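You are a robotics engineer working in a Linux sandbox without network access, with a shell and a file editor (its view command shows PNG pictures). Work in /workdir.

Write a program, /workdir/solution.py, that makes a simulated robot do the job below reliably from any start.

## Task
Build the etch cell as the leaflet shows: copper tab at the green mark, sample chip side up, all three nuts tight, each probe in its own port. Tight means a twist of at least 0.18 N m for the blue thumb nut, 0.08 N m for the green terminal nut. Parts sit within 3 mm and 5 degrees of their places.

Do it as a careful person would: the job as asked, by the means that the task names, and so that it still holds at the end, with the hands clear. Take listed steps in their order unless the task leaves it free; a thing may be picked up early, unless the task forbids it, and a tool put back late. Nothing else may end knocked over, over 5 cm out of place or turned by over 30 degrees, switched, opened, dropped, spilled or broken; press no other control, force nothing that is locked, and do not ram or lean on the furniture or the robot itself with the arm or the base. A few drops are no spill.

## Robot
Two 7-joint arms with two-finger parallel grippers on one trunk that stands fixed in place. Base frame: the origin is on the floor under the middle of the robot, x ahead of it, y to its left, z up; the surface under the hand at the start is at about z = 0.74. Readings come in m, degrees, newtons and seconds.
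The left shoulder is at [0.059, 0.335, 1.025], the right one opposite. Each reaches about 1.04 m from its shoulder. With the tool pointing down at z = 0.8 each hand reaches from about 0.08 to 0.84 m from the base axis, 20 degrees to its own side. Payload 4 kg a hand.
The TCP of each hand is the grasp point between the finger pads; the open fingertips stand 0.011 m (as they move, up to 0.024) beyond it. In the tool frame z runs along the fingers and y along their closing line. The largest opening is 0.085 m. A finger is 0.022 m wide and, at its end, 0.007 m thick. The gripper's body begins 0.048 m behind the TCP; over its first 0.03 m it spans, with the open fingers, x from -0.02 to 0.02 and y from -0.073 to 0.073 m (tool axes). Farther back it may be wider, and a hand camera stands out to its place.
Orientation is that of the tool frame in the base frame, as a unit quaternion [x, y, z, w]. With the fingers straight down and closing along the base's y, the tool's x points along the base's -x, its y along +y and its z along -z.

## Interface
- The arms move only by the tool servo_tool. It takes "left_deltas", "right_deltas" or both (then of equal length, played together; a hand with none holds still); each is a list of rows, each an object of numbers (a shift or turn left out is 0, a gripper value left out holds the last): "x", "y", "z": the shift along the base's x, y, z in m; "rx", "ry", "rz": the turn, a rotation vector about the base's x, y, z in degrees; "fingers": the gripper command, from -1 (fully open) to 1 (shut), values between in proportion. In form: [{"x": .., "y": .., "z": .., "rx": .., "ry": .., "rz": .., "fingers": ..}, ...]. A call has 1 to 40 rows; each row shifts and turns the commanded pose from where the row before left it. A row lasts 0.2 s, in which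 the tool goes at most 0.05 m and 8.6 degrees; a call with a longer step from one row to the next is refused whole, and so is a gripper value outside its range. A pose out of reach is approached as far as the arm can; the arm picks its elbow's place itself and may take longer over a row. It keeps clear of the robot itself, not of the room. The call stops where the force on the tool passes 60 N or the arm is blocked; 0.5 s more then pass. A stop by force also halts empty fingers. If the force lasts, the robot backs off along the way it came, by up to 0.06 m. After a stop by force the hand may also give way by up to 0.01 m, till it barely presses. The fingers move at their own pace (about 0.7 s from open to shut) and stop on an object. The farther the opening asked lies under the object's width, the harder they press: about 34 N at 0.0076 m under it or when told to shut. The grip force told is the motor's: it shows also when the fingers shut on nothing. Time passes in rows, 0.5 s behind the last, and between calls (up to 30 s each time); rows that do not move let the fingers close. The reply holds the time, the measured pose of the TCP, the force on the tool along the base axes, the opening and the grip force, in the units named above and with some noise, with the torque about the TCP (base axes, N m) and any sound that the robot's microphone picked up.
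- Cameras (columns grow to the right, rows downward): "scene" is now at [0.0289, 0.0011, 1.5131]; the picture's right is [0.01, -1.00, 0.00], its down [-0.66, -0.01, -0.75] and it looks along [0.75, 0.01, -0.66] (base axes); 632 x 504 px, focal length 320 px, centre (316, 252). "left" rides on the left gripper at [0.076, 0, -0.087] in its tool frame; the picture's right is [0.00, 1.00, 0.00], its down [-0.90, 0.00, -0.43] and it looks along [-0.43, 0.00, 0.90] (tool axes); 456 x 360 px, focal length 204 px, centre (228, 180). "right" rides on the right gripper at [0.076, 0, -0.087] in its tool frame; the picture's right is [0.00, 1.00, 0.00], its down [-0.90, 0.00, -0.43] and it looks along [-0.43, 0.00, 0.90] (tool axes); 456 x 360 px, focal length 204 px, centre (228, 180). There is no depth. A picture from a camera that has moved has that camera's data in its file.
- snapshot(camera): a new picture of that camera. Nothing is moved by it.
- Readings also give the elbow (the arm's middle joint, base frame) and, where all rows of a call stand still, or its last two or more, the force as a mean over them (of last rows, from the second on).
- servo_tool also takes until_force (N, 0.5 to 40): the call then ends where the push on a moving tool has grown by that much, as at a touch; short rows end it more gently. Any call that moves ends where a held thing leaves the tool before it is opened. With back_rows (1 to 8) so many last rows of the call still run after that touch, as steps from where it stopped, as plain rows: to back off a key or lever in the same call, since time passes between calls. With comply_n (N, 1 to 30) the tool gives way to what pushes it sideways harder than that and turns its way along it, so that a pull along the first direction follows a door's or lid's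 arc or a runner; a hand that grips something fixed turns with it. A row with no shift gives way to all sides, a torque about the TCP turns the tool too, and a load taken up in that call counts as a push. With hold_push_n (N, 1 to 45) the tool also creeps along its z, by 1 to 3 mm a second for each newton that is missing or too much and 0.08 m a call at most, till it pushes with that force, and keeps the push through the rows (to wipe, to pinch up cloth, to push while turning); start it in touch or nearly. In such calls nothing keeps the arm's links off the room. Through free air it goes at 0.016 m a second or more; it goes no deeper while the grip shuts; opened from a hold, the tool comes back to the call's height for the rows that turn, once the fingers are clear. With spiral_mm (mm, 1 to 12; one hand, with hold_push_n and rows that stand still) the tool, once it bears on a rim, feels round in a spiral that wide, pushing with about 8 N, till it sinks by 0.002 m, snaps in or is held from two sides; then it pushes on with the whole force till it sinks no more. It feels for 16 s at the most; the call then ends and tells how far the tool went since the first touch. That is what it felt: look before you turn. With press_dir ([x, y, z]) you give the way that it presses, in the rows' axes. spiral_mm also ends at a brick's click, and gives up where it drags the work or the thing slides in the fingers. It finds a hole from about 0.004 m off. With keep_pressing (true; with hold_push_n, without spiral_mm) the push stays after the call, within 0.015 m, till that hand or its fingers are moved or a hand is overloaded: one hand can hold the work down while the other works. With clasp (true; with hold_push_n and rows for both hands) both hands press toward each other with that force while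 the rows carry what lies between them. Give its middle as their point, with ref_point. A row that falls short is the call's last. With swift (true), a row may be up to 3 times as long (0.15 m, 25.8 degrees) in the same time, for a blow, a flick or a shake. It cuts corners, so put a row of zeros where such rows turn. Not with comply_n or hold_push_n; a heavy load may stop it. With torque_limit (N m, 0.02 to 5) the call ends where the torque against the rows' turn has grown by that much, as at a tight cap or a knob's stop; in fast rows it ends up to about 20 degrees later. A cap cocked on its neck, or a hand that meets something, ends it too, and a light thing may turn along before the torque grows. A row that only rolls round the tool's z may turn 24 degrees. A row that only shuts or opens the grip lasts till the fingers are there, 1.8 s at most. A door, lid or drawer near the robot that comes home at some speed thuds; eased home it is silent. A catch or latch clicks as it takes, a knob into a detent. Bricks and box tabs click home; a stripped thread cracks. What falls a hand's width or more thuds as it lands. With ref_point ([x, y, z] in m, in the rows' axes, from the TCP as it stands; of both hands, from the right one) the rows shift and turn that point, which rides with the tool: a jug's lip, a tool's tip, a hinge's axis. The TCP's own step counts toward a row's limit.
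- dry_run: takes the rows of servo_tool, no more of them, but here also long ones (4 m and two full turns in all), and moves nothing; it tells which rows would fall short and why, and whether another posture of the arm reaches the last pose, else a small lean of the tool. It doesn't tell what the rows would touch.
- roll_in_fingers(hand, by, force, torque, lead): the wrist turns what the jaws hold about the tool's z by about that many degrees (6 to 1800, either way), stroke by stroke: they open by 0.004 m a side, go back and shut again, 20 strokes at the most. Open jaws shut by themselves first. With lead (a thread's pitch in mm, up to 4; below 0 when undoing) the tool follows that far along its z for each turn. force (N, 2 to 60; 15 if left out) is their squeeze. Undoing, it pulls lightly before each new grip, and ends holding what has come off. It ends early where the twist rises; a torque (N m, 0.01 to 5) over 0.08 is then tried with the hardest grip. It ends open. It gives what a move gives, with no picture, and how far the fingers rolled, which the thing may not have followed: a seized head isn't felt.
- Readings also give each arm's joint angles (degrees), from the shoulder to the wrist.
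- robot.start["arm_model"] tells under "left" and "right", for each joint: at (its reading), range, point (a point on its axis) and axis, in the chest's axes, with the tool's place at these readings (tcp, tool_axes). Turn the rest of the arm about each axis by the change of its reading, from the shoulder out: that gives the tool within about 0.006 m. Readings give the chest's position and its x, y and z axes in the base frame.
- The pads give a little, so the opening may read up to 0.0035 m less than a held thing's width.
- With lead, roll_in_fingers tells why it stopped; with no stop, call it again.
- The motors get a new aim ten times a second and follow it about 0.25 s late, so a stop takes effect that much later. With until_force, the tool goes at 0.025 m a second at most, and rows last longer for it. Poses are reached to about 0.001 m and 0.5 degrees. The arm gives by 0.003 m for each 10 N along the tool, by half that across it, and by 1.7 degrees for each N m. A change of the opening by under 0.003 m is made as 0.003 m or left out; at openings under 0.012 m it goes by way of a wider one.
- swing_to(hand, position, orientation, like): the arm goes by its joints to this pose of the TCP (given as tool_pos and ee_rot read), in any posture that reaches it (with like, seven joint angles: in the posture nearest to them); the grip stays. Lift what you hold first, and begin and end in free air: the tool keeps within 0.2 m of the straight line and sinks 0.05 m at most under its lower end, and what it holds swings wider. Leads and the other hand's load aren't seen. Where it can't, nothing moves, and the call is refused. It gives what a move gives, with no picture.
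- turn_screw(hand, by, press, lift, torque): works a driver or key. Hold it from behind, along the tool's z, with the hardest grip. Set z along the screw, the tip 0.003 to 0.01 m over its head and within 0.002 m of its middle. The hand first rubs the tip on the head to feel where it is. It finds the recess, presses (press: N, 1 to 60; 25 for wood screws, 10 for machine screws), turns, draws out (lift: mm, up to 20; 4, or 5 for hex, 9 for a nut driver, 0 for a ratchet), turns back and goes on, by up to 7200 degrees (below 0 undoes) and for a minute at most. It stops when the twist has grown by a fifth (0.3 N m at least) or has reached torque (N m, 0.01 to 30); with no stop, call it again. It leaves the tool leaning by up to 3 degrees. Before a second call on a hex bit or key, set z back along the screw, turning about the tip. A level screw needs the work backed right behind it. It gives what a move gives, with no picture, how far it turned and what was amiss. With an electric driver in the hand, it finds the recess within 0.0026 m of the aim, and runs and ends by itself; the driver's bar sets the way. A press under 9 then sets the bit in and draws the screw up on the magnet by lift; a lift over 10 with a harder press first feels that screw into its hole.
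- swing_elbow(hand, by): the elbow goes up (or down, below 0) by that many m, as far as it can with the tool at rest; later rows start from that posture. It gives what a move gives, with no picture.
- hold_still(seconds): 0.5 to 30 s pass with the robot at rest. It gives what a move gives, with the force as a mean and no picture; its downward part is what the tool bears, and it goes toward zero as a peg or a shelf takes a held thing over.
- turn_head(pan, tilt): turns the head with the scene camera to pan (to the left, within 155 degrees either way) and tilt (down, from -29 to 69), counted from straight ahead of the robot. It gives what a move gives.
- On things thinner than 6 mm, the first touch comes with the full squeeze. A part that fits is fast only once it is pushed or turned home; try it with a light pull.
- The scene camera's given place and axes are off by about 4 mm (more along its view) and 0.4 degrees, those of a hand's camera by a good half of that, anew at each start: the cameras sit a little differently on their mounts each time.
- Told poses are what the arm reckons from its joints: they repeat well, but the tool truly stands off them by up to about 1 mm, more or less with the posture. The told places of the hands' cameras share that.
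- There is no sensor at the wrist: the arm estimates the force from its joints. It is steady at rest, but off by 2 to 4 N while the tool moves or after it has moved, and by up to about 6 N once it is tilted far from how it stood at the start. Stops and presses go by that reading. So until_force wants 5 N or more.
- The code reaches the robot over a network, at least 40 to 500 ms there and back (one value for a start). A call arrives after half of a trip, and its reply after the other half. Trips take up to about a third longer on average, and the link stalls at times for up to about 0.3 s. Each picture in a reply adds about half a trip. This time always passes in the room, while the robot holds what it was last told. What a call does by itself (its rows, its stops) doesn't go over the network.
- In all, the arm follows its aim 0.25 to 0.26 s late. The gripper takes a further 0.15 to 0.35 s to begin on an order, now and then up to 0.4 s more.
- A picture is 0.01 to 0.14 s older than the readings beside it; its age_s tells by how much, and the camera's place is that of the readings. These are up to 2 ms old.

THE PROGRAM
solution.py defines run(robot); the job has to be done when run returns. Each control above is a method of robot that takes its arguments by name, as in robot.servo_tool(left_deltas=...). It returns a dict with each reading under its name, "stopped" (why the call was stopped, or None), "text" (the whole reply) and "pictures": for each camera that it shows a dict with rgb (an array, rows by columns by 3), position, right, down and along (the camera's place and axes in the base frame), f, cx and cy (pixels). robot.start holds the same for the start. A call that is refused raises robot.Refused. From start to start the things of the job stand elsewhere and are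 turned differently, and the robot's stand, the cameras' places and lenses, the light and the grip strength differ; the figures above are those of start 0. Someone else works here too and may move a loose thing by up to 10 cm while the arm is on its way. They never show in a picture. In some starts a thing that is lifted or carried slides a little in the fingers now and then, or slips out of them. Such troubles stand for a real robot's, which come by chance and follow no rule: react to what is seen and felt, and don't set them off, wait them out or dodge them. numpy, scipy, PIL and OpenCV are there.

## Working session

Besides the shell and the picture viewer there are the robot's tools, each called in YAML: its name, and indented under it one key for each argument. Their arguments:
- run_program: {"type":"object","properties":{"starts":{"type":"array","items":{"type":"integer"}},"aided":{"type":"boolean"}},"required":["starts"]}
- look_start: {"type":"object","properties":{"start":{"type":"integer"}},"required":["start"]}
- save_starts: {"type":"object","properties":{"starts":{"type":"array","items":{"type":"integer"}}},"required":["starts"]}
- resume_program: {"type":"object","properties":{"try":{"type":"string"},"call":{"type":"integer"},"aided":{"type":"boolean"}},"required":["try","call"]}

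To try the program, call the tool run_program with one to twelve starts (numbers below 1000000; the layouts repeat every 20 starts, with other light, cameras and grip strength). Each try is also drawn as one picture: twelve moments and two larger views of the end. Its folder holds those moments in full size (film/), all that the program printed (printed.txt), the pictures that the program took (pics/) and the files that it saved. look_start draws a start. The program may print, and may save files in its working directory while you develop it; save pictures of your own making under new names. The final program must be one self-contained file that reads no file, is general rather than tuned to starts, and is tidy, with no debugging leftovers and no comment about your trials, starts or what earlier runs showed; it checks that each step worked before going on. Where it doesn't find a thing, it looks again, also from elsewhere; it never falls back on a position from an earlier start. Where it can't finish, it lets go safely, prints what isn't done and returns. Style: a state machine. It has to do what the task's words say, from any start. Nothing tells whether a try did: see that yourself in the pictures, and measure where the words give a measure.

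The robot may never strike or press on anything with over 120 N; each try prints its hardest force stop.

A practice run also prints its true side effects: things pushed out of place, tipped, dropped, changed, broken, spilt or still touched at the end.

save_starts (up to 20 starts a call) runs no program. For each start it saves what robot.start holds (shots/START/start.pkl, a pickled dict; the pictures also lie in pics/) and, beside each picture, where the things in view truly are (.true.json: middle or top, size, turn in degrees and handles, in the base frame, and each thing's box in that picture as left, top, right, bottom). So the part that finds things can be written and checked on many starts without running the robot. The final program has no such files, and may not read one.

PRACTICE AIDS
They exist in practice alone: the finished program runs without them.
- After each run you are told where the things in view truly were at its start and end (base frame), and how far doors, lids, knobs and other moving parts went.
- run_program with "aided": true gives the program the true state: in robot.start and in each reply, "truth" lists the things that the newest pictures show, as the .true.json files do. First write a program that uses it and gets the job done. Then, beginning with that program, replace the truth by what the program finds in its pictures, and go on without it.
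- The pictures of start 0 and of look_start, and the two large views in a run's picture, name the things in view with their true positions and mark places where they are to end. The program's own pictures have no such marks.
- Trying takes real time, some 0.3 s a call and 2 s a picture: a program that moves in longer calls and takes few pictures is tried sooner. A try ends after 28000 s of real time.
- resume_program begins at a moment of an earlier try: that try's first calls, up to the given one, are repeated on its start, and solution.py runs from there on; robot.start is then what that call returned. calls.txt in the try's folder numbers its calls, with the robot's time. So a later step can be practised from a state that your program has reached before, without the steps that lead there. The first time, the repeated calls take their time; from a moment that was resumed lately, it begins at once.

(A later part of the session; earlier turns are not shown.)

```bash
cd /workdir; cat src/a_model.py
```

```text
"""Builds the etch cell that the leaflet shows, with two arms and their hand cameras.

Lengths are in millimetres and angles in degrees; poses are 4 x 4 matrices in the base frame.
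A part's own frame lies in the middle of its underside, with x along its length and z up.
"""
from collections import Counter
from dataclasses import dataclass
from enum import Enum, auto
from functools import lru_cache
from itertools import chain, islice, product

import cv2
import numpy as np
from numpy.linalg import inv, norm
from scipy.spatial.transform import Rotation


# ---------------------------------------------------------------------------------------------
# Poses
# ---------------------------------------------------------------------------------------------

UP = np.array([0.0, 0.0, 1.0])


def frame(shift=(0, 0, 0), turn=(0, 0, 0)):
    """The pose with this origin and rotation vector."""
    pose = np.eye(4)
    pose[:3, :3] = cv2.Rodrigues(np.radians(np.asarray(turn, float)))[0]
    pose[:3, 3] = shift
    return pose


def level(position, yaw=0.0):
    return frame(position, (0, 0, yaw))


def shifted(pose, by):
    return frame(by) @ pose


def raised(pose, by):
    return shifted(pose, by * UP)


def at_height(pose, z):
    return raised(pose, z - pose[2, 3])


def turned(pose, turn, about):
    """The pose turned by a rotation vector of the base frame about a point."""
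    return frame(about, turn) @ shifted(pose, -np.asarray(about, float))


def carry(pose, points):
    return np.asarray(points, float) @ pose[:3, :3].T + pose[:3, 3]


def turn_between(start, end):
    return Rotation.from_matrix(end[:3, :3] @ start[:3, :3].T).as_rotvec(degrees=True)


def between(start, end, share):
    """The pose that lies this share of the way from start to end."""
    return shifted(turned(start, share * turn_between(start, end), start[:3, 3]), share * (end - start)[:3, 3])


def turn_onto(start, end):
    """The smallest rotation vector that takes one direction into another."""
    axis = np.cross(start, end)
    if norm(axis) < 1e-9:
        return np.array([0.0 if np.dot(start, end) > 0 else 180.0, 0.0, 0.0])
    return axis / norm(axis) * np.degrees(np.arctan2(norm(axis), np.dot(start, end)))


def bearing(vector):
    return np.degrees(np.arctan2(vector[1], vector[0]))


def heading(angle):
    return np.array([np.cos(np.radians(angle)), np.sin(np.radians(angle)), 0.0])


def yaw_of(pose):
    return bearing(pose[:3, 0])


def tilt_of(pose):
    return np.degrees(np.arccos(np.clip(pose[2, 2], -1, 1)))


def apart(first, second):
    """The distance of two poses in the table's plane."""
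    return norm(first[:2, 3] - second[:2, 3])


def circle(radius, z, count=24):
    angles = np.linspace(0, 2 * np.pi, count, endpoint=False)
    return np.c_[radius * np.cos(angles), radius * np.sin(angles), np.full(count, z)]


# ---------------------------------------------------------------------------------------------
# The kit
# ---------------------------------------------------------------------------------------------

@dataclass(frozen=True)
class Colour:
    """A range of hue (degrees), saturation and value, with soft borders. Greys suit any hue."""
    hue: tuple = (0, 360)
    saturation: tuple = (-1, 2)
    value: tuple = (-1, 2)

    def match(self, hsv):
        def within(x, limits, soft):
            return np.clip(0.5 + np.minimum(x - limits[0], limits[1] - x) / soft, 0, 1)

        match = within(hsv[..., 1], self.saturation, 0.06) * within(hsv[..., 2], self.value, 0.08)
        half = (self.hue[1] - self.hue[0]) / 2
        if half < 180:
            off = (hsv[..., 0] - self.hue[0] - half + 180) % 360 - 180
            match = match * np.maximum(within(off, (-half, half), 6), within(hsv[..., 1], (-1, 0.1), 0.06))
        return match


@dataclass(frozen=True)
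class Box:
    length: float
    width: float
    bottom: float
    top: float
    x: float = 0.0
    y: float = 0.0

    def corners(self):
        return np.array([(self.x + i * self.length / 2, self.y + j * self.width / 2, z)
                         for z in (self.bottom, self.top) for i, j in ((-1, -1), (1, -1), (1, 1), (-1, 1))])

    def outline(self, footed=True):
        return Outline([tuple(c[:2]) for c in self.corners()[[0, 1, 2, 3, 0]]], self.top, self.top - self.bottom, footed)


@dataclass(frozen=True, eq=False)
class Outline:
    """The edge of a top face, with the face to its left and a wall of some depth under it."""
    path: list
    z: float
    depth: float
    footed: bool = True     # whether the wall's foot stands out against the background


@dataclass(frozen=True, eq=False)
class Slab:
    """A part made of boxes, known by the edges of its top faces. The fingers take it by boxes[0]."""
    name: str
    colour: Colour
    boxes: tuple
    outlines: tuple
    holes: tuple = ()           # x, radius, z and depth of each
    turns: tuple = (0, 180)     # the yaws at which it looks the same

    @property
    def width(self):
        return self.boxes[0].width

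    @property
    def height(self):
        return max(box.top for box in self.boxes)

    @lru_cache(maxsize=None)
    def hull(self):
        return np.vstack([box.corners() for box in self.boxes])


@dataclass(frozen=True, eq=False)
class Round:
    """A turned part: a stack of drums. The fingers take it where it is widest."""
    name: str
    colour: Colour
    drums: tuple                # the diameter, bottom and top of each, from below
    bore: float = 0.0           # the diameter of what shows in the middle of its faces

    @property
    def width(self):
        return max(drum[0] for drum in self.drums)

    @property
    def height(self):
        return self.drums[-1][2]

    @property
    def low(self):
        return min(bottom for diameter, bottom, _ in self.drums if diameter == self.width)

    @property
    def high(self):
        return max(top for diameter, _, top in self.drums if diameter == self.width)

    @property
    def middle(self):
        return (self.low + self.high) / 2

    @property
    def boxes(self):
        return tuple(Box(diameter, diameter, bottom, top) for diameter, bottom, top in self.drums)

    @lru_cache(maxsize=None)
    def hull(self):
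        return np.vstack([circle(diameter / 2, z) for diameter, *ends in self.drums for z in ends])


TABLE_Z = 740.0
STUD_X, STUD_TOP = 86.0, 78.0               # in the base's frame
TERMINAL_Y, TERMINAL_TOP = -58.0, 19.0      # in the copper plate's frame
TRAY_FLOOR, RAIL_TOP = 8.0, 16.0


def plate(name, colour, width, thickness, window):
    box = Box(196, width, 0, thickness)
    holes = tuple((x, r, thickness, thickness) for x, r in ((-STUD_X, 4.7), (STUD_X, 4.7), (0, window)))
    return Slab(name, colour, (box,), (box.outline(),), holes)


def tray(name, fittings):
    rims = [Box(4, 300, 0, 11, x=s * 118) for s in (-1, 1)] + [Box(240, 4, 0, 11, y=s * 148) for s in (-1, 1)]
    return Slab(name, Colour((155, 192), (0.15, 0.7), (0.2, 2)), (Box(240, 300, 0, TRAY_FLOOR), *rims, *fittings),
                (Box(240, 300, 0, 11).outline(),))


def probe(name, colour):
    return Round(name, colour, ((5, 0, 44), (14, 44, 68), (3.5, 68, 75)))


BASE = Slab("base", Colour((185, 240), (-1, 0.45), (0.15, 0.68)),
            (Box(230, 150, 0, 20), Box(8, 8, 20, STUD_TOP, x=-STUD_X), Box(8, 8, 20, STUD_TOP, x=STUD_X)),
            (Box(230, 150, 0, 20).outline(),))
COPPER = Slab("copper plate", Colour((5, 40), (0.36, 2), (0.2, 2)),
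              (Box(196, 36, 0, 5), Box(24, 48, 0, 5, y=-42), Box(6, 6, 5, TERMINAL_TOP, y=TERMINAL_Y)),
              (Outline([(-98, -18), (-12, -18), (-12, -66), (12, -66), (12, -18), (98, -18), (98, 18), (-98, 18),
                        (-98, -18)], 5, 5),),
              ((-STUD_X, 4.7, 5, 5), (STUD_X, 4.7, 5, 5)), turns=(0,))
BEIGE = plate("beige sample plate", Colour((30, 62), (0.16, 0.5), (0.4, 2)), 48, 10, 15.7)
SEAL = plate("black seal plate", Colour(saturation=(-1, 0.33), value=(-1, 0.40)), 44, 5, 10)
BODY = Slab("white cell body", Colour(saturation=(-1, 0.15), value=(0.55, 2)),
            (Box(100, 52, 12, 55), Box(196, 52, 0, 12)),
            (Box(100, 52, 12, 55).outline(footed=False),
             Outline([(-44.5, -20), (-44.5, 20), (44.5, 20), (44.5, -20), (-44.5, -20)], 55, 43, footed=False),
             Outline([(50, -26), (98, -26), (98, 26), (50, 26)], 12, 12),
             Outline([(-50, 26), (-98, 26), (-98, -26), (-50, -26)], 12, 12)),
            ((-STUD_X, 4.6, 12, 12), (STUD_X, 4.6, 12, 12)))
PORTS_X = (-34.5, -11.5, 11.5, 34.5)
LID = Slab("grey lid", Colour((170, 290), (-1, 0.24), (0.4, 0.95)),
           (Box(100, 52, 6, 16), Box(87, 39, 0, 6)), (Box(100, 52, 6, 16).outline(),),
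           tuple((x, 3.4, 16, 16) for x in PORTS_X))
RACK = Box(170, 26, TRAY_FLOOR, 54, y=122)
RACK_X = (-66, -22, 22, 66)
PLATE_TRAY = tray("plate tray", [Box(8, 230, TRAY_FLOOR, RAIL_TOP, x=s * 54, y=25) for s in (-1, 1)])
CELL_TRAY = tray("cell tray", [RACK])
# The leaflet leans back behind the trays; this is the space that the hands leave to it, in the cell tray's frame.
LEAFLET = Slab("leaflet", Colour(), tuple(Box(440, 200, 0, z + 15, x=-288, y=286 + 0.56 * z) for z in range(0, 270, 15)), ())

GREEN = Colour((100, 153), (0.3, 2), (0.12, 2))
BLUE = Colour((207, 236), (0.36, 2), (0.2, 2))
CHIP = Round("purple chip sample", Colour((240, 300), (0.16, 2), (0.12, 2)), ((30, 0, 10),), 12)
RING = Round("orange ring", Colour((5, 35), (0.36, 2), (0.25, 2)), ((22, 0, 5),), 9.5)
THUMB_NUT = Round("blue thumb nut", BLUE, ((17, 0, 5), (26.5, 5, 16)), 8)
TERMINAL_NUT = Round("green terminal nut", GREEN, ((14, 0, 5), (21.5, 5, 16)), 6)
NUTS = (THUMB_NUT, TERMINAL_NUT)
RED_PROBE = probe("red probe", Colour((340, 372), (0.4, 2), (0.2, 2)))
BLUE_PROBE = probe("blue probe", BLUE)
BLACK_PROBE = probe("black probe", Colour(saturation=(-1, 0.35), value=(-1, 0.42)))
YELLOW_PROBE = probe("yellow probe", Colour((40, 66), (0.48, 2), (0.3, 2)))
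PROBES = (RED_PROBE, BLUE_PROBE, BLACK_PROBE, YELLOW_PROBE)     # from left to right, seen from the green mark


@dataclass(eq=False)
class Thing:
    kind: object
    pose: np.ndarray = None     # None while its place isn't known
    seated: bool = False


@dataclass(frozen=True)
class Thread:
    pitch: float
    length: float               # how far the nut has to be screwed down
    twist: float                # N m to tighten it to, with a margin over what counts as tight


@dataclass(frozen=True, eq=False)
class Step:
    """One line of the leaflet: a kind of part and its seat in the frame of the part that guides it."""
    kind: object
    host: Slab
    seat: tuple
    entry: float                # how high over its seat the part first meets its guide
    play: float                 # how well it has to be lined up with it
    thread: Thread = None
    drop: float = 0.0           # how high over its seat the fingers have to let go
    lowest_tips: float = 1.1    # how far they have to stay over its underside


def on_studs(kind, x, z, play=1.1, thread=None):
    return Step(kind, BASE, (x, 0, z), STUD_TOP - z, play, thread)


STEPS = (
    on_studs(COPPER, 0, 21),
    on_studs(BEIGE, 0, 26),
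    Step(CHIP, BEIGE, (0, 0, 0), 10, 0.5, drop=7, lowest_tips=3.8),
    on_studs(SEAL, 0, 36),
    on_studs(BODY, 0, 41),
    *(on_studs(RING, x, 53) for x in (-STUD_X, STUD_X)),
    *(on_studs(THUMB_NUT, x, 58, 0.7, Thread(1.25, 7.5, 0.3)) for x in (-STUD_X, STUD_X)),
    Step(TERMINAL_NUT, COPPER, (0, TERMINAL_Y, 5), TERMINAL_TOP - 5, 0.7, Thread(1.0, 6, 0.16)),
    Step(LID, BODY, (0, 0, 49), 6, 0.6, lowest_tips=7.5),
    *(Step(kind, LID, (x, 0, -28), 44, 0.5) for kind, x in zip(PROBES[::-1], PORTS_X[::-1])),
)


# ---------------------------------------------------------------------------------------------
# The hand
# ---------------------------------------------------------------------------------------------

WIDEST = 85.0
PAD_HALF = 11.0
DOWN = frame(turn=(0, 180, 0))
CAMERA_IN_TOOL = frame((76, 0, -87), (0, -25.5, 0)) @ level((0, 0, 0), 90)


def tool_pose(position, yaw, tilt=0.0):
    """Fingers down, turned about the vertical, then tilted about the closing line (camera side up)."""
    return level(position, yaw) @ DOWN @ frame(turn=(0, tilt, 0))


def fingertip(opening):
    """How far the fingertips stand beyond the TCP; their links swing on an arc."""
    return np.sqrt(57.5 ** 2 - (opening / 2 - 5.5) ** 2) - 33.6


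def finger_solids(opening):
    """Convex pieces of the fingers and their links, as (half width, profile in y and z)."""
    y, z = opening / 2, fingertip(opening)
    return [(PAD_HALF, [(y, z), (y + 7, z), (y + 8, z - 38), (y, z - 38)]),
            (8.0, [(y + 7, z - 4), (y + 12, z - 14), (y + 15, z - 40), (y + 7, z - 40)]),
            (19.5, [(y + 1, z - 42), (y + 9, z - 38), (y + 16, z - 46), (24, -85), (5, -78)]),
            (14.0, [(y + 12, z - 42), (y + 32, z - 48), (72, -85), (30, -100), (y + 12, z - 55)])]


def gripper_hulls(opening):
    """The corner points of each convex piece of the gripper that its camera can see."""
    hulls = [np.array([(x, side * y, z) for x in (-half, half) for y, z in profile])
             for half, profile in finger_solids(opening) for side in (-1, 1)]
    return hulls + [np.array(list(product((-20, 18), (-30, 30), (-52, -80))), float)]


@lru_cache(maxsize=None)
def hand_points(opening):
    """Points on the outside of the fingers, the palm, the camera and the wrist, and a margin for each."""
    pieces = []
    for spacing, (half, profile) in zip((3.5, 8, 6, 8), finger_solids(opening)):
        xs = np.linspace(-half, half, int(2 * half / spacing) + 2)
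        edge = np.vstack([np.linspace(start, end, int(norm(np.subtract(end, start)) / (1.6 * spacing)) + 2)[:-1]
                          for start, end in zip(profile, profile[1:] + profile[:1])])
        pieces.append([(x, side * y, z) for y, z in edge for x in xs for side in (-1, 1)])
    pieces += [list(product(np.linspace(-20, 20, 7), np.linspace(-30, 30, 9), (-48,))),
               list(product(np.linspace(45, 85, 5), np.linspace(-45, 45, 7), (-150,))),
               carry(CAMERA_IN_TOOL, list(product((-17, 0, 17), (-17, 0, 17), (-30, -15, 0)))),
               *(circle(radius, z, 20) for radius, z in ((36, -75), (40, -100), (47, -140), (47, -200), (50, -300)))]
    margins = [0, 0, 1, 1, 2] + [8] * (len(pieces) - 5)
    return np.vstack(pieces), np.repeat(margins, [len(piece) for piece in pieces]).astype(float)


@lru_cache(maxsize=None)
def tip_points(opening):
    """Points on the ends of the fingers, with no margin."""
    ys = np.outer((-1, 1), opening / 2 + np.array((2, 7))).ravel()
    points = np.array(list(product(np.linspace(-PAD_HALF, PAD_HALF, 7), ys, (fingertip(opening),))))
    return points, np.zeros(len(points))
```

```bash
cd /workdir; cat src/b_vision.py
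```

```text
# ---------------------------------------------------------------------------------------------
# Pictures
# ---------------------------------------------------------------------------------------------

def to_hsv(rgb):
    return cv2.cvtColor(np.float32(rgb).reshape(-1, 1, 3) / 255, cv2.COLOR_RGB2HSV).reshape(rgb.shape)


def sample(image, pixels):
    """The image at an array of pixel positions with two leading axes; zero outside of it."""
    return cv2.remap(image, np.float32(pixels), None, cv2.INTER_LINEAR)


class View:
    """A hand camera's picture. It shares `mount`, the error of the camera's told place, with its hand."""

    def __init__(self, picture, tcp, mount, opening):
        self.rgb = cv2.GaussianBlur(np.float32(picture["rgb"]), (0, 0), 0.6)
        self.focal = picture["f"]
        self.centre = np.array([picture["cx"], picture["cy"]]) - 0.5
        axes = np.array([picture["right"], picture["down"], picture["along"]]).T
        self.tool = frame(tcp, Rotation.from_matrix(axes @ CAMERA_IN_TOOL[:3, :3].T).as_rotvec(degrees=True))
        self.told = self.tool @ CAMERA_IN_TOOL
        self.mount = mount
        self.masks = {}
        self.free = np.zeros(self.rgb.shape[:2], np.float32)
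        self.free[2:-2, 2:-2] = 1
        for hull in gripper_hulls(opening):
            corners = cv2.convexHull(np.int32(np.round(self.project(carry(self.tool, hull)))))
            cv2.fillConvexPoly(self.free, corners, 0)
        self.free = cv2.erode(self.free, np.ones((3, 3), np.uint8))

    def camera(self, mount=None):
        mount = self.mount if mount is None else mount
        return self.told @ frame(mount[:3], mount[3:])

    @property
    def eye(self):
        return self.camera()[:3, 3]

    def project(self, points, mount=None):
        local = carry(inv(self.camera(mount)), points)
        return local[..., :2] / np.maximum(local[..., 2:], 1.0) * self.focal + self.centre

    def on_plane(self, pixel, z):
        ray = self.camera()[:3, :3] @ np.append((pixel - self.centre) / self.focal, 1)
        return self.eye + ray * (z - self.eye[2]) / min(ray[2], -1e-6)

    def scale(self, point):
        """Pixels per millimetre at a point."""
        return self.focal / max(carry(inv(self.camera()), point)[2], 1.0)

    def shows(self, pixels):
        return sample(self.free, pixels[None])[0] > 0.99

    def colours(self, points):
        """The HSV colours at those of the points that are in view."""
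        pixels = self.project(points)
        seen = self.shows(pixels)
        return to_hsv(sample(self.rgb, pixels[None])[0])[seen]

    def mask(self, colour):
        if colour not in self.masks:
            self.masks[colour] = np.uint8((colour.match(to_hsv(self.rgb)) > 0.5) & (self.free > 0))
        return self.masks[colour]

    def trace(self, pixels, normals, span, colour=None, inset=0.0):
        """Finds an edge along each outward normal: its offset, and whether there is a clear one.

        An edge counts for more if it has the colour on its inner side, behind a wall that is inset pixels wide.
        """
        steps = np.arange(-span - 2.5, span + 1.01, 0.5)
        along = normals[:, ::-1] * (1, -1)
        lines = pixels[:, None] + steps[:, None] * normals[:, None]
        profile = sum(sample(self.rgb, lines + k * along[:, None]) for k in (-1, 0, 1)) / 3
        slope = norm(profile[:, 4:] - profile[:, 2:-2], axis=2)
        offsets = steps[3:-1]
        before, peak, after = slope[:, :-2], slope[:, 1:-1], slope[:, 2:]
        merit = np.sqrt(peak) * (peak >= before) * (peak > after) * np.exp(-0.5 * (offsets[1:-1] / span) ** 2)
        if colour is not None:
            inside = sample(self.rgb, lines[:, :-6] - (inset * normals.T).T[:, None])
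            merit *= 0.35 + 0.65 * colour.match(to_hsv(inside))
        rows, best = np.arange(len(pixels)), merit.argmax(axis=1)
        before, peak, after = before[rows, best], peak[rows, best], after[rows, best]
        offset = offsets[1:-1][best] + 0.25 * np.clip((after - before) / np.maximum(2 * peak - before - after, 1e-3), -1, 1)
        return offset, (merit[rows, best] > 0) & (peak > 5)


def solve(residuals, start, centre, sigma, rounds=3, trust=1.0):
    """Robust least squares on residuals in units of their noise, with a normal prior on the unknowns.

    trust, under 1, allows for residuals that are not independent of each other.
    """
    x = np.array(start, float)
    free = np.flatnonzero(sigma)
    for _ in range(rounds):
        r = residuals(x)
        jacobian = np.array([(residuals(x + 0.01 * np.eye(len(x))[i]) - r) / 0.01 for i in free]).T
        weighted = trust * jacobian.T / (1 + (r / 1.5) ** 2)
        prior = np.asarray(sigma, float)[free] ** -2
        x[free] -= np.linalg.solve(weighted @ jacobian + np.diag(prior), weighted @ r + prior * (x - centre)[free])
    return x


@dataclass
class Fit:
    pose: np.ndarray
    quality: float


# ---------------------------------------------------------------------------------------------
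# Fitting parts to the edges in the pictures
# ---------------------------------------------------------------------------------------------

@lru_cache(maxsize=None)
def edge_samples(kind):
    """Points on the slab's edges, their outward normals, the depth of the wall under each and whether its foot shows."""
    samples = []
    for outline in kind.outlines:
        for start, end in zip(np.array(outline.path[:-1], float), np.array(outline.path[1:], float)):
            length = norm(end - start)
            way = (end - start) / length
            samples += [((*(start + s * way), outline.z), (way[1], -way[0], 0), outline.depth, outline.footed)
                        for s in np.linspace(2.5, length - 2.5, int(length / (3 if length < 60 else 5)))]
    for x, radius, z, depth in kind.holes:
        samples += [(way * radius + (x, 0, z), -way, depth, False) for way in circle(1, 0, 12)]
    return tuple(map(np.array, zip(*samples)))


def hidden(eye, points, thing, margin):
    """Whether the thing's boxes, grown by a margin, stand between the eye and each point."""
    to_local = inv(thing.pose)
    start = carry(to_local, points)
    way = carry(to_local, eye) - start
    way[np.abs(way) < 1e-6] = 1e-6
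    result = np.zeros(len(points), bool)
    for box in thing.kind.boxes:
        corners = box.corners()
        times = (np.array([corners[0] - margin, corners[6] + margin])[:, None] - start) / way
        result |= np.maximum(times.min(axis=0).max(axis=1), 0) < np.minimum(times.max(axis=0).min(axis=1), 1)
    return result


def screened(eye, points, things, margin):
    """Whether any of the things hides each point."""
    return np.any([np.zeros(len(points), bool), *(hidden(eye, points, thing, margin) for thing in things)], axis=0)


def image_normals(view, points, outward, along):
    pixels = view.project(points)
    tangent = view.project(points + 0.5 * along) - pixels
    normals = tangent[:, ::-1] * (1, -1) / np.maximum(norm(tangent, axis=1, keepdims=True), 1e-9)
    sign = np.sign(np.sum(normals * (view.project(points + 0.5 * outward) - pixels), axis=1))
    return pixels, normals * sign[:, None]


@dataclass
class Edges:
    """Model points, and the picture's edges that were matched to them."""
    view: View
    points: np.ndarray
    pixels: np.ndarray
    normals: np.ndarray
    noise: np.ndarray
    sought: int

    def misses(self, pose, mount=None):
        return np.sum((self.view.project(carry(pose, self.points), mount) - self.pixels) * self.normals, axis=1)


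def slab_edges(kind, pose, view, span, others=()):
    """The slab's silhouette, and the top edges over walls that show wide enough to tell both apart."""
    tops, normals, depths, footed = edge_samples(kind)
    feet, outward = tops - depths[:, None] * UP, normals @ pose[:3, :3].T
    pixels, across = image_normals(view, carry(pose, tops), outward, np.cross(pose[:3, 2], outward))
    wall = np.sum((view.project(carry(pose, feet)) - pixels) * across, axis=1)
    at_foot = footed & (wall > 0)
    at_top = ~at_foot | (wall > 2 * span)
    local, outward = np.vstack([tops[at_top], feet[at_foot]]), np.vstack([outward[at_top], outward[at_foot]])
    noise = 0.12 * span + np.append(0.3 * np.clip(wall[at_top], 0, 2.5), 0.15 * np.clip(wall[at_foot], 0, 1.5))

    points = carry(pose, local)
    pixels, across = image_normals(view, points, outward, np.cross(pose[:3, 2], outward))
    seen = view.shows(pixels) & view.shows(pixels + 2 * across) & view.shows(pixels - 2 * across)
    seen &= ~hidden(view.eye, points, Thing(kind, pose), -0.3) & ~screened(view.eye, points, others, 2.0)
    offset, clear = view.trace(pixels, across, span, kind.colour, np.append(0 * wall[at_top], wall[at_foot]))
    use = seen & clear
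    return Edges(view, local[use], (pixels + offset[:, None] * across)[use], across[use], noise[use], int(seen.sum()))


def round_edges(kind, pose, view, span, others=()):
    """The silhouette of a round part: the outer arcs of its drums' rims, as far as nothing hides them."""
    rims = [np.vstack([circle(diameter / 2, z, 2 * int(diameter)) for z in ends]) for diameter, *ends in kind.drums]
    shapes = [np.float32(view.project(carry(pose, rim))) for rim in rims]
    parts = [(np.zeros((0, 3)), np.zeros((0, 2)), np.zeros((0, 2)), np.zeros(0, bool), np.zeros(0, bool))]
    for (diameter, _, _), rim, shape in zip(kind.drums, rims, shapes):
        corners = np.flatnonzero(~screened(view.eye, carry(pose, rim), others, -1.5))
        if len(corners) < 3:
            continue
        corners = corners[cv2.convexHull(shape[corners], returnPoints=False)[:, 0]]
        local, pixels = rim[corners], shape[corners]
        tangents = np.roll(pixels, -1, axis=0) - np.roll(pixels, 1, axis=0)
        across = tangents[:, ::-1] * (1, -1) / np.maximum(norm(tangents, axis=1, keepdims=True), 1e-6)
        seen = view.shows(pixels) & view.shows(pixels + 2 * across)
        for other in shapes:
            if other is not shape:
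                seen &= cover(pixels, other, 1.5, 0.1) < 0.5
        offset, clear = view.trace(pixels, across, span, kind.colour if diameter == kind.width else None)
        parts.append((local, pixels + offset[:, None] * across, across, seen, seen & clear))
    local, pixels, across, seen, use = map(np.concatenate, zip(*parts))
    return Edges(view, local[use], pixels[use], across[use], np.full(use.sum(), 0.3 + 0.12 * span), int(seen.sum()))


def face_points(kind):
    """Points on the slab's top faces, a little inside their edges."""
    points, normals, *_ = edge_samples(kind)
    return points - 3 * normals


def face_match(kind, pose, views, others=()):
    """The share of the slab's top that has its colour."""
    colours = []
    for view in views:
        points = carry(pose, face_points(kind))
        seen = ~hidden(view.eye, points, Thing(kind, pose), -0.3) & ~screened(view.eye, points, others, 1.0)
        if seen.any():
            colours.append(view.colours(points[seen]))
    colours = np.vstack(colours) if colours else np.zeros((0, 3))
    if len(colours) < 10:
        return 0.0
    return float(surface_match(kind, colours).mean())


def surface_match(kind, hsv):
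    match = kind.colour.match(hsv)
    if kind is COPPER:      # glare bleaches the bare metal
        match = np.maximum(match, 0.6 * Colour(value=(0.93, 2)).match(hsv))
    return match


NARROW, WIDE = (3, 2, 2), (7, 5, 3, 2, 2)       # how many pixels far edges are sought, round by round


def fit_edges(kind, guess, views, sigma, spans=WIDE, others=(), axes=None):
    """Fits the pose to the edges. sigma tells how well the guess is known, in the given axes or the part's own."""
    axes = guess if axes is None else axes
    slab = isinstance(kind, Slab)

    def pose_at(v):
        return axes @ frame(v[:3], v[3:]) @ inv(axes) @ guess

    x = np.zeros(6)
    for span in spans:
        found = [(slab_edges if slab else round_edges)(kind, pose_at(x), view, span, others) for view in views]
        if sum(len(edges.points) for edges in found) < (20 if slab else 8):
            return Fit(guess, 0.0)
        x = solve(lambda v: np.concatenate([e.misses(pose_at(v)) / e.noise for e in found]),
                  x, np.zeros(6), sigma, trust=1.0 if slab else 0.3)
    pose = pose_at(x)
    close = sum(np.sum(np.abs(edges.misses(pose)) < 0.7 + edges.noise) for edges in found)
    share = close / sum(edges.sought for edges in found)
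    colour = face_match(kind, pose, views, others) / 0.5 if slab else round_match(kind, pose, views) / 0.4
    return Fit(pose, share * min(1.0, colour))


WORKSPACE = ((270, -700), (870, 700))


def top_view(kind, views, z, xs, ys):
    """The views blended on a level plane: where they show it, the slab's colour there and the edges' tensor."""
    grid = np.dstack([*np.meshgrid(xs, ys), np.full((len(ys), len(xs)), z)])
    total, weights = 0.0, 0.0
    for view in views:
        pixels = view.project(grid)
        top = sample(view.rgb, pixels)
        weight = cv2.erode(np.float32(sample(view.free, pixels) > 0.99), np.ones((3, 3), np.uint8))
        weight *= np.float32((view.eye[2] - z) / norm(grid - view.eye, axis=2)) ** 10
        along_x, along_y = (cv2.Sobel(top, cv2.CV_32F, *order, scale=0.2) for order in ((1, 0), (0, 1)))
        tensor = [np.sum(a * b, axis=2) for a, b in ((along_x, along_x), (along_x, along_y), (along_y, along_y))]
        total = total + weight * np.float32([surface_match(kind, to_hsv(top)), *tensor])
        weights = weights + weight
    return np.float32(weights > 0), *(total / np.maximum(weights, 1e-12))


def slab_candidates(kind, views, z, count=4):
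    """Rough poses of a slab whose underside is near z, by matching its outline in a top view."""
    cell = 4.0
    outline = kind.outlines[0]
    xs, ys = (np.arange(low - 60, high + 60, cell) for low, high in zip(*WORKSPACE))
    valid, match, xx, xy, yy = top_view(kind, views, z + outline.z, xs, ys)
    local, normals, *_ = edge_samples(kind)
    on_outline = (local[:, 2] == outline.z) & (np.abs(normals).max(axis=1) == 1)
    local, normals = local[on_outline], normals[on_outline]
    inside = local - (3 if kind is BODY else 8) * normals
    half = int(np.abs(local[:, :2]).max() * 1.45 / cell) + 2

    def mean_over(image, points, yaw):
        kernel = np.zeros((2 * half + 1,) * 2, np.float32)
        cells = np.int32(np.round(carry(level((0, 0, 0), yaw), points)[:, :2] / cell)) + half
        np.add.at(kernel, (cells[:, 1], cells[:, 0]), 1 / len(points))
        seen, total = (cv2.filter2D(a, -1, kernel, borderType=cv2.BORDER_CONSTANT) for a in (valid, image * valid))
        return (total / np.maximum(seen, 0.6)).clip(0)

    best, best_yaw = np.zeros(valid.shape), np.zeros(valid.shape)
    for yaw in np.arange(0, 360 // len(kind.turns), 4):
        score = mean_over(match, inside, yaw)
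        for axis, power in ((0, 0.4), (1, 0.8)):
            c, s, _ = heading(yaw + 90 * axis)
            across = (c * c * xx + 2 * c * s * xy + s * s * yy).clip(0)
            edge = np.float32(np.clip((np.sqrt(across) - np.sqrt((xx + yy - across).clip(0))) / 18, 0, 1))
            score = score * mean_over(edge, local[np.abs(normals[:, axis]) == 1], yaw) ** power
        best_yaw[score > best] = yaw
        best = np.maximum(best, score)
    poses = []
    while len(poses) < count and best.max() > 0.15:
        row, column = np.unravel_index(best.argmax(), best.shape)
        poses.append(level((xs[column], ys[row], z), best_yaw[row, column]))
        cv2.circle(best, (int(column), int(row)), int(kind.width / 2 / cell), 0, -1)
    return poses


def in_workspace(point):
    return bool(np.all(point[:2] > WORKSPACE[0]) and np.all(point[:2] < WORKSPACE[1]))


# ---------------------------------------------------------------------------------------------
# Finding round parts by drawing them into the picture
# ---------------------------------------------------------------------------------------------

def patches(view, colour):
    """The middle and the area of each patch of a colour."""
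    _, _, stats, middles = cv2.connectedComponentsWithStats(view.mask(colour))
    return [(middle, area) for middle, area in zip(middles[1:], stats[1:, cv2.CC_STAT_AREA]) if area >= 8]


def cover(pixels, corners, swell, blur):
    """How much of each pixel the convex hull of the corners covers, in a blurred picture."""
    hull = cv2.convexHull(np.float32(corners))[:, 0]
    outward = (np.roll(hull, -1, axis=0) - hull)[:, ::-1] * np.float32((1, -1))
    outward /= np.maximum(norm(outward, axis=1, keepdims=True), 1e-6)
    distance = (outward @ pixels.T - np.sum(outward * hull, axis=1, keepdims=True)).max(axis=0)
    return 0.5 - 0.5 * np.tanh((distance - np.float32(swell)) / np.float32(blur))


class Window:
    """The pixels on and round a part, and the background that they would show without it."""

    def __init__(self, kind, pose, view, blur, others):
        self.view, self.blur = view, np.hypot(1.2 * blur, 1.1)
        eye = carry(inv(pose), view.eye)[2]
        self.shapes = []        # the walls and faces as convex shapes, the farthest first
        for diameter, bottom, top in sorted(kind.drums, key=lambda drum: -max(drum[1] - eye, eye - drum[2])):
            middle = carry(pose, [(0, 0, (bottom + top) / 2)])
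            if top < kind.high and screened(view.eye, middle, others, 0)[0]:
                continue
            face = top if 2 * eye > bottom + top else bottom
            self.shapes += [np.vstack([circle(diameter / 2, z) for z in (bottom, top)]), circle(diameter / 2, face)]
            bore = circle(kind.bore / 2, face)
        if kind.bore:
            self.shapes.append(bore)

        part = np.zeros(view.free.shape, np.uint8)
        for shape in self.shapes:
            cv2.fillConvexPoly(part, cv2.convexHull(np.int32(np.round(view.project(carry(pose, shape))))), 1)
        left, top, width, height = cv2.boundingRect(part)
        left, top = max(left - 16, 0), max(top - 16, 0)
        area = np.s_[top:top + height + 32, left:left + width + 32]
        rgb, free, part = view.rgb[area], view.free[area], part[area]
        part = part | (grown(part, 6) & view.mask(kind.colour)[area])
        outside = free * (1 - grown(part, 2))
        background = sum(share * cv2.GaussianBlur(np.dstack([rgb * outside[..., None], outside]), (0, 0), reach)
                         for share, reach in ((1, 1), (1e-3, 6)))
        background = background[..., :3] / np.maximum(background[..., 3:], 1e-12)
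        change = cv2.GaussianBlur((rgb - background) * (free * grown(part, 2))[..., None], (0, 0), blur)
        use = grown(part, int(1.5 + blur)) * free > 0
        if blur > 1.5:
            use[::2] = use[:, ::2] = False
        self.pixels = np.float32(np.argwhere(use)[:, ::-1] + (left, top))
        self.background = cv2.GaussianBlur(background, (0, 0), blur)[use]
        self.colours = self.background + change[use]

    def misses(self, pose, swell):
        """The picture less the drawn part, whose shapes get the colours and shading that suit best."""
        slope = (self.pixels - self.pixels.mean(axis=0)).T / 20
        open_share, layers = 1.0, []
        for index, shape in reversed(list(enumerate(self.shapes))):
            share = open_share * cover(self.pixels, self.view.project(carry(pose, shape)), swell, self.blur)
            layers += [share] if index % 2 else [share, *(share * slope)]
            open_share = open_share - share
        layers = np.array(layers)
        own = self.colours - open_share[:, None] * self.background
        return own - layers.T @ np.linalg.solve(layers @ layers.T + 0.01 * np.eye(len(layers)), layers @ own)

    def explained(self, pose, swell):
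        left, whole = (np.minimum(norm(change, axis=1), 60) ** 2
                       for change in (self.misses(pose, swell), self.colours - self.background))
        return 1 - left.sum() / (whole + 1).sum()


def grown(mask, by):
    return cv2.dilate(mask, cv2.getStructuringElement(cv2.MORPH_ELLIPSE, (2 * by + 1,) * 2))


def round_match(kind, pose, views):
    """The share of the part's coloured drum that has its colour."""
    points = carry(pose, np.vstack([circle(0.36 * kind.width, z) for z in (kind.high - 1, kind.high)]))
    matches = np.concatenate([kind.colour.match(view.colours(points)) for view in views])
    return float(matches.mean()) if len(matches) >= 10 else 0.0


def fit_round(kind, guess, views, sigma, blurs=(2.5, 1.6, 0.7, 0.7), others=()):
    """Fits the pose to the pictures. sigma tells how well the guess is known, in the part's own axes."""
    centred = guess @ frame(kind.middle * UP)

    def pose_at(v):
        return centred @ frame(v[:3], v[3:6]) @ frame(-kind.middle * UP)

    x = np.zeros(7)     # the last unknown is how much the lens widens or narrows the shapes
    for blur in blurs:
        windows = [Window(kind, pose_at(x), view, blur, others) for view in views]
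        windows = [window for window in windows if len(window.pixels) > 25]
        if not windows:
            return Fit(guess, 0.0)
        x = solve(lambda v: np.concatenate([w.misses(pose_at(v), v[6]).ravel() for w in windows]) / (20 * blur),
                  x, np.zeros(7), (*sigma, 0.2), trust=0.06 * blur ** 3)
    pose = pose_at(x)
    explained = np.mean([window.explained(pose, x[6]) for window in windows])
    return Fit(pose, float(explained) * min(1.0, round_match(kind, pose, views) / 0.4))


def centred_at(kind, point, turn=(0, 0, 0)):
    return frame(point, turn) @ frame(-kind.middle * UP)


def fit_any_way_up(kind, point, views, others=()):
    """Fits a round part that may stand, lean, lie on its side or stand on its head."""
    loose = (8, 8, 8, 25, 25, 0)
    upright = fit_round(kind, centred_at(kind, point), views, (8, 8, 8, 0, 0, 0), others=others)
    point = carry(upright.pose, kind.middle * UP) if upright.quality > 0.5 else point
    turns = [(0, 0, 0), (180, 0, 0)] + [25 * heading(way) for way in range(0, 360, 90)]
    turns += [90 * heading(way) for way in range(0, 360, 30)]
    rough = [fit_round(kind, centred_at(kind, point, turn), views, loose, (2.5, 1.6), others) for turn in turns]
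    fits = [fit_round(kind, fit.pose, views, loose, others=others) for fit in sorted(rough, key=lambda f: -f.quality)[:4]]
    best = max(fits, key=lambda f: f.quality)
    if kind is RING and tilt_of(best.pose) > 90:
        best.pose = best.pose @ frame(kind.height * UP, (180, 0, 0))
    if tilt_of(best.pose) < 15 or upright.quality > best.quality - 0.012:
        return upright
    return best


def round_candidates(kind, views, z):
    """Points near height z where the views show a patch of the part's colour and size, the surest first."""
    sightings = []
    for view in views:
        for pixel, area in patches(view, kind.colour):
            point = view.on_plane(pixel, z)
            size = area / (kind.width * max(kind.width, kind.high - kind.low) * view.scale(point) ** 2)
            if in_workspace(point) and 0.2 < size < 2.2:
                sightings.append(point)
    points = []
    while sightings:
        group = max(([p for p in sightings if norm(p - seed) < 13] for seed in sightings), key=len)
        points.append(np.mean(group, axis=0))
        sightings = [p for p in sightings if norm(p - points[-1]) > 14]
    return points


def nearest_views(views, point, count=3):
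    """Those of the views that show the point and its surroundings from nearest by."""
    showing = [view for view in views if view.shows(view.project(point + circle(12, 0, 8))).all()]
    return sorted(showing, key=lambda view: norm(view.eye - point))[:count]


# ---------------------------------------------------------------------------------------------
# Calibrating a hand camera
# ---------------------------------------------------------------------------------------------

def pad_edges(view, span):
    """The outlines of the wide open finger pads, matched in the picture."""
    samples = []
    for side in (-1, 1):
        y, z = side * WIDEST / 2, 10.05
        samples += [((-10.2, y, z - back), (0, -side, 0), (0, 0, 1)) for back in np.linspace(5, 20, 5)]
        samples += [((x, y, z), (0, -side, 0), (1, 0, 0)) for x in np.linspace(-7, 7, 5)]
        samples += [((9.3, y + side * out, z), (1, 0, 0), (0, 1, 0)) for out in (2, 3, 4, 5)]
    local, outward, along = np.array(samples, float).transpose(1, 0, 2)
    axes = view.tool[:3, :3].T
    pixels, across = image_normals(view, carry(view.tool, local), outward @ axes, along @ axes)
    offset, clear = view.trace(pixels, across, span, Colour(value=(-1, 0.4)))
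    found = pixels + offset[:, None] * across
    use = clear & (sample(view.rgb, (found + 3 * across)[None])[0].max(axis=1) > 100)
    return Edges(view, local[use], found[use], across[use], np.full(use.sum(), 0.15 * span), len(local))


def calibrate(views, base):
    """Finds the views' mount error from the finger pads and from the base seen from several sides."""
    mount = views[0].mount
    x = np.zeros(6)
    for span in (9, 6, 4, 3, 2, 2):
        pads = [pad_edges(view, span) for view in views]
        pose = base @ level(x[:3], x[5])
        edges = [slab_edges(BASE, pose, view, span) for view in views]

        def residuals(v):
            moved = base @ level(v[:3], v[5])
            return np.concatenate([e.misses(moved, v[6:]) / e.noise for e in edges]
                                  + [e.misses(e.view.tool, v[6:]) / e.noise for e in pads])

        result = solve(residuals, np.append(x, mount), np.zeros(12), (20, 20, 3, 0, 0, 5, 3, 3, 3, 0.3, 0.3, 0.3), 4)
        x, mount[:] = result[:6], result[6:]
    pose = base @ level(x[:3], x[5])
    close = sum(np.sum(np.abs(e.misses(pose)) < 0.7 + e.noise) for e in edges)
    return Fit(pose, close / max(sum(e.sought for e in edges), 1))
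```

```bash
cd /workdir; cat src/c_arm.py src/d_plan.py
```

```text
# ---------------------------------------------------------------------------------------------
# Moving the arms
# ---------------------------------------------------------------------------------------------

class Trouble(Exception):
    """A step did not work out."""


class Link:
    """The robot's controls and its newest readings."""

    def __init__(self, robot):
        self.robot = robot
        self.readings = dict(robot.start)

    def call(self, control, **arguments):
        try:
            reply = getattr(self.robot, control)(**arguments)
        except self.robot.Refused as refusal:
            raise Trouble(f"{control} was refused: {refusal}") from refusal
        self.readings.update(reply)
        return reply


WRIST_BACK = 309.5      # from the TCP to the middle of the wrist
REACH = 724.0           # from the shoulder to the wrist, with the elbow still a little bent
POSTURES = {"left": [0, 45, -45, 70, 35, 75, 50], "right": [-20, 40, -60, 90, 35, 70, 50]}


def rows_between(poses):
    return [dict(zip(("x", "y", "z", "rx", "ry", "rz"),
                     map(float, (*(end[:3, 3] - start[:3, 3]) / 1000, *turn_between(start, end)))))
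            for start, end in zip(poses, poses[1:])]


def fingers_row(opening):
    return {"fingers": float(np.clip(1 - 2 * opening / WIDEST, -1, 1))}


class Hand:
    def __init__(self, link, name):
        self.link, self.name = link, name
        self.side = 1 if name == "left" else -1
        shoulder = np.dot(link.readings["arm_model"][name]["point"][1], link.readings["chest axes"])
        self.shoulder = 1000 * (shoulder + link.readings["chest position"])
        self.mount = np.zeros(6)    # the error of its camera's told place
        self.height_error = 0.0     # and of its own told height
        self.calibrated = False
        self.aim = None             # where it was last sent
        self.parked = False

    def reading(self, what):
        return self.link.readings[f"{self.name}_{what}"]

    @property
    def pose(self):
        return frame(1000 * np.array(self.reading("tool_pos")) - self.height_error * UP,
                     Rotation.from_quat(self.reading("ee_rot")).as_rotvec(degrees=True))

    @property
    def opening(self):
        return 1000 * self.reading("opening")

    def holds(self, width):
        return width - 5 < self.opening < width + 3

    def look(self):
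        """Lets the arm settle and takes a picture."""
        self.link.call("hold_still", seconds=0.5)
        picture = self.link.call("snapshot", camera=self.name)["pictures"][self.name]
        return View(picture, self.pose[:3, 3], self.mount, self.opening)

    # Where the arm can go

    def arm(self, pose):
        """From the shoulder to the wrist."""
        return pose[:3, 3] - WRIST_BACK * pose[:3, 2] - self.shoulder

    def attitude(self, pose):
        """The tool's lean as a rotation vector, and its roll: 0 with the camera toward the shoulder."""
        lean = turn_onto(-UP, pose[:3, 2])
        yaw = bearing(-(frame(turn=-lean) @ pose)[:3, 0])
        return lean, (self.side * (yaw - bearing(self.arm(pose))) + 32) % 360 - 32

    def upright(self, position, roll=90.0):
        return tool_pose(position, bearing(position - self.shoulder) + self.side * roll)

    def within_reach(self, pose):
        """The pose, drawn toward the shoulder at its height as far as need be."""
        arm = self.arm(pose)
        excess = norm(arm[:2]) - np.sqrt(max((REACH + 4) ** 2 - arm[2] ** 2, 0))
        return shifted(pose, -max(excess, 0) * heading(bearing(arm)))

    def path(self, start, goal, step):
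        """Poses from start to goal, eased at both ends, that don't turn the last joint through its stop."""
        def place(pose):
            lean, roll = self.attitude(pose)
            return np.array([*pose[:3, 3], *lean, bearing(self.arm(pose)) + self.side * roll])

        first, change = place(start), place(goal) - place(start)
        count = int(1.5 * max(norm(change[:3]) / step, (norm(change[3:6]) + abs(change[6])) / 8)) + 2
        shares = np.linspace(0, 1, count + 1)[1:]
        places = first + np.outer(shares ** 2 * (3 - 2 * shares), change)
        return [self.within_reach(frame(p[:3], p[3:6]) @ tool_pose((0, 0, 0), p[6])) for p in places]

    def can_follow(self, poses):
        """Asks the robot whether the arm gets through these poses, one after the other."""
        route = [self.pose]
        for pose in poses:
            route += self.path(route[-1], pose, 1000)[::-6][::-1]
        reply = self.link.call("dry_run", **{f"{self.name}_deltas": rows_between(route)[:40]})
        return f"{self.name} hand would fall short" not in reply

    # Moves

    def origin(self):
        """Where the next move counts from. The arm settles with some scatter, so a small error is only partly made up for."""
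        pose = self.pose
        if self.aim is None or norm((self.aim - pose)[:3, 3]) > 2.5:
            return pose
        return between(pose, self.aim, 0.6)

    def follow(self, route, **options):
        """Goes through these poses, a row for each; returns why it was stopped, if it was."""
        rows, self.aim, self.parked = rows_between(route), None, False
        for first in range(0, len(rows), 40):
            stopped = self.link.call("servo_tool", **{f"{self.name}_deltas": rows[first:first + 40]}, **options)["stopped"]
            if stopped:
                return stopped
        self.aim = route[-1]
        return None

    def move(self, *goals, step=45.0):
        """Goes through free air by way of these poses."""
        route = [self.origin()]
        for goal in goals:
            route += self.path(route[-1], goal, step)
        stopped = self.follow(route)
        if stopped or norm(self.pose[:3, 3] - route[-1][:3, 3]) > 5:
            raise Trouble(f"the {self.name} hand did not get where it was sent: {stopped or 'it fell short'}")

    def travel(self, goal, height, step=45.0):
        """Goes up till the TCP is at least this high, across, and down to the goal."""
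        start = self.pose
        corners = [at_height(pose, height) for pose in (start, goal) if pose[2, 3] < height - 3]
        self.move(*corners, goal, step=step)

    def feel(self, goal, step, force=7.0):
        """Goes straight to the goal in short steps; returns whether it got there without a touch."""
        start = self.origin()
        count = int(max(norm((goal - start)[:3, 3]) / step, norm(turn_between(start, goal)) / 2)) + 1
        return not self.follow([between(start, goal, share) for share in np.linspace(0, 1, count + 1)], until_force=force)

    def set_fingers(self, opening):
        self.link.call("servo_tool", **{f"{self.name}_deltas": [fingers_row(opening)]})

    def stroke(self, start, by, width, thread):
        """Takes a nut anew at start and turns it by a few degrees; returns whether it ran freely."""
        back = [between(self.origin(), start, share) for share in (0, 0.3, 0.7, 1)]
        rows = [fingers_row(width + 6), *rows_between(back), fingers_row(width - 1.5)]
        self.aim = None if self.link.call("servo_tool", **{f"{self.name}_deltas": rows})["stopped"] else start
        end = raised(turned(start, -by * UP, start[:3, 3]), -thread.pitch * by / 360)
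        return self.aim is not None and not self.follow([between(start, end, share) for share in (0, 0.2, 0.5, 0.8, 1)],
                                                        torque_limit=thread.twist)

    def screw(self, by, thread):
        """Turns a nut down by so many degrees at most; returns how far it went, and whether it became tight."""
        self.aim = None
        reply = self.link.call("roll_in_fingers", hand=self.name, by=by, lead=thread.pitch, torque=thread.twist)
        tight = "torque asked for" in (reply["stopped"] or "")
        if reply["stopped"] and not tight:
            raise Trouble(f"the screwing was stopped: {reply['stopped']}")
        return reply["fingers rolled"], tight

    def swing(self, pose):
        """Goes to the pose by the joints, into the arm's usual posture."""
        self.aim = None
        self.link.call("swing_to", hand=self.name, position=(pose[:3, 3] / 1000).tolist(),
                       orientation=Rotation.from_matrix(pose[:3, :3]).as_quat().tolist(), like=POSTURES[self.name])

    def park(self):
        if not self.parked:
            self.swing(tool_pose((420, self.side * 520, 980), self.side * 90))
            self.parked = True


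# ---------------------------------------------------------------------------------------------
# Choosing a grasp
# ---------------------------------------------------------------------------------------------

FINGER_GAP = 5.0        # on each side of a part, with the fingers open round it
TIP_GAP = 1.1           # between the fingertips and what a part lies on
LIFT = 55.0


def room_among(things, points, padding):
    """The smallest gap between the points and the things, each taken as a column that stands on the table."""
    if np.any(points[:, 2] - padding < TABLE_Z + 0.5):
        return 0.0
    room = 20.0
    for thing in things:
        hull = carry(thing.pose, thing.kind.hull())
        near = np.all((points > (*hull.min(axis=0)[:2] - 30, 0)) & (points < hull.max(axis=0) + 30), axis=1)
        if not near.any():
            continue
        if isinstance(thing.kind, Round):
            middle = hull.mean(axis=0)
            gaps = norm((points[near] - middle)[:, :2], axis=1) - norm((hull - middle)[:, :2], axis=1).max()
            columns = [(gaps, points[near, 2] - hull[:, 2].max())]
        else:
            x, y, z = carry(inv(thing.pose), points[near]).T
            columns = [(np.hypot((abs(x - box.x) - box.length / 2).clip(0), (abs(y - box.y) - box.width / 2).clip(0)),
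                        z - box.top) for box in thing.kind.boxes]
        for gaps, heights in columns:
            room = np.min((gaps - padding[near])[heights - padding[near] < 0.5], initial=room)
    return room


def hand_room(things, tool, width):
    """The room that the hand has there, with the fingers shut on this width or open round it."""
    return min(room_among(things, carry(tool, points), padding)
               for points, padding in (hand_points(width + 2 * FINGER_GAP), tip_points(width)))


@dataclass
class Plan:
    hand: Hand
    grip: np.ndarray    # the tool's pose in the part's frame
    start: np.ndarray   # the part's pose as it is taken
    goal: np.ndarray    # and as it is let go


@dataclass(eq=False)
class Target:
    """Where a part may be put."""
    poses: list
    entry: float = 0.0
    lowest_tips: float = TIP_GAP    # over the part's lowest point
    along_axis: bool = False        # whether the tool has to be in line with the part


def stances(hand, poses, grip, lift):
    """Those of the part's poses at which the arm can hold it by this grip, each with a cost, the best first."""
    result = []
    for pose in poses:
        tool = pose @ grip
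        if tool[2, 2] > -0.33:
            continue
        lean, roll = hand.attitude(tool)
        reach = norm(hand.arm(raised(tool, lift)))
        outward = -tool[:3, 2] @ heading(bearing(hand.arm(tool)))
        if 300 < reach < REACH and 20 < roll < 270 and outward < 0.5:
            result.append((norm(lean) / 10 + (abs(roll - 110) / 70) ** 2 + max(reach - 695, 0) / 10 + 4 * max(outward, 0), pose))
    return sorted(result, key=lambda stance: stance[0])


def grip_band(kind):
    """The middle and the half height of the band of the part's side that the fingers may take."""
    low, high = (kind.low, kind.high) if isinstance(kind, Round) else (kind.boxes[0].bottom, kind.boxes[0].top)
    half = min(high - low, 20) / 2
    return high - half, half


def grips(kind, target):
    """Grips that have the edge of the fingertips at the middle of the band, each with a cost."""
    middle, _ = grip_band(kind)
    if isinstance(kind, Round):
        sites, pitches = [(0, 0)], (0,) if target.along_axis else range(-180, 180, 5)
    else:
        sites = product((-27, 27) if kind is COPPER else (-24, -12, 0, 12, 24), (0, 180))
        pitches = np.arange(-25, 25.1, 2.5)
    for (x, yaw), pitch in product(sites, pitches):
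        yield abs(x) / 10, tool_pose((x, 0, middle), yaw, pitch) @ frame((0, 0, -fingertip(kind.width)))


def deepest(kind, pose, grip, lowest_tips):
    """How much deeper the grip can be before the fingertips come too near to what the part rests on."""
    tool = pose @ grip
    tips = carry(tool, [(x, 0, fingertip(kind.width)) for x in (-PAD_HALF, PAD_HALF)])
    return (tips[:, 2].min() - carry(pose, kind.hull())[:, 2].min() - lowest_tips) / -tool[2, 2]


def overlap(kind, grip):
    """Over what height the pads bear on the part's side."""
    middle, half = grip_band(kind)
    tips = carry(grip, (0, 0, fingertip(kind.width)))
    xs = (0,) if isinstance(kind, Round) else tips[0] + np.linspace(-9, 9, 7)
    x, _, z = carry(inv(grip), [(x, 0, middle + z) for x in xs for z in np.linspace(-half, half, 81)]).T
    return 2 * half * np.mean((abs(x) < PAD_HALF - 1.5) & (z < fingertip(kind.width)))


def roomiest(options, grip, kind, things):
    """The cheapest of the stances in which the hand has room, with its cost."""
    best = (np.inf, None)
    for cost, pose in options:
        if cost >= best[0]:
            break
        room = hand_room(things, pose @ grip, kind.width)
        if isinstance(kind, Slab):
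            points, padding = hand_points(kind.width + 2 * FINGER_GAP)
            room = min(room, 2 * room_among([Thing(kind, pose)], carry(pose @ grip, points), padding))
        if room > 1.5:
            best = min(best, (cost + 0.6 * max(8 - room, 0), pose), key=lambda stance: stance[0])
    return best


def plan_moves(thing, target, hands, obstacles):
    """Ways for one hand to take the thing to the target, the best first."""
    kind = thing.kind
    starts = [thing.pose] if isinstance(kind, Slab) else spun(thing.pose)
    shifts = (0,) if isinstance(kind, Slab) or target.along_axis else (0, -3, 3, -6, 6)
    options = []
    for hand, (grip_cost, shallow) in product(hands, list(grips(kind, target))):
        picks = stances(hand, starts, shallow, LIFT)
        places = picks and stances(hand, target.poses, shallow, target.entry + 15)
        for shift in shifts if places else ():
            grip = shallow @ frame((shift, 0, 0))
            depth = min(grip_band(kind)[1], deepest(kind, picks[0][1], grip, TIP_GAP),
                        deepest(kind, places[0][1], grip, target.lowest_tips))
            for less in (0, 2, 4):
                deep = grip @ frame((0, 0, depth - less))
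                bearing_height = overlap(kind, deep)
                if bearing_height > 1.9:
                    cost = grip_cost + abs(shift) / 3 + less / 2 + 20 / bearing_height
                    options.append((cost + picks[0][0] + places[0][0], cost, hand, deep, picks, places))
    found = []
    for bound, cost, hand, grip, picks, places in sorted(options, key=lambda option: option[0]):
        while found and found[0][0] <= bound:
            yield found.pop(0)[1]
        pick_cost, start = roomiest(picks, grip, kind, obstacles)
        place_cost, goal = roomiest(places if start is not None else (), grip, kind, obstacles)
        if goal is not None:
            found.append((cost + pick_cost + place_cost, Plan(hand, grip, start, goal)))
            found.sort(key=lambda entry: entry[0])
    yield from (plan for _, plan in found)


def spun(pose):
    """The poses in which a round part looks the same."""
    return [pose @ level((0, 0, 0), yaw) for yaw in range(0, 360, 15)]


def free_spot(base, obstacles, radius):
    """A place on the bare table in front of the base, for both hands."""
    def merit(spot):
        ring = np.vstack([circle(r, TABLE_Z + 1) for r in np.arange(0, radius + 1, 15)]) + (*spot, 0)
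        return 20 * room_among(obstacles, ring, np.zeros(len(ring))) - norm(spot - base[:2, 3]) - abs(spot[1]) / 2

    return max((np.array(spot, float) for spot in product(range(330, 500, 20), range(-180, 181, 30))), key=merit)
```

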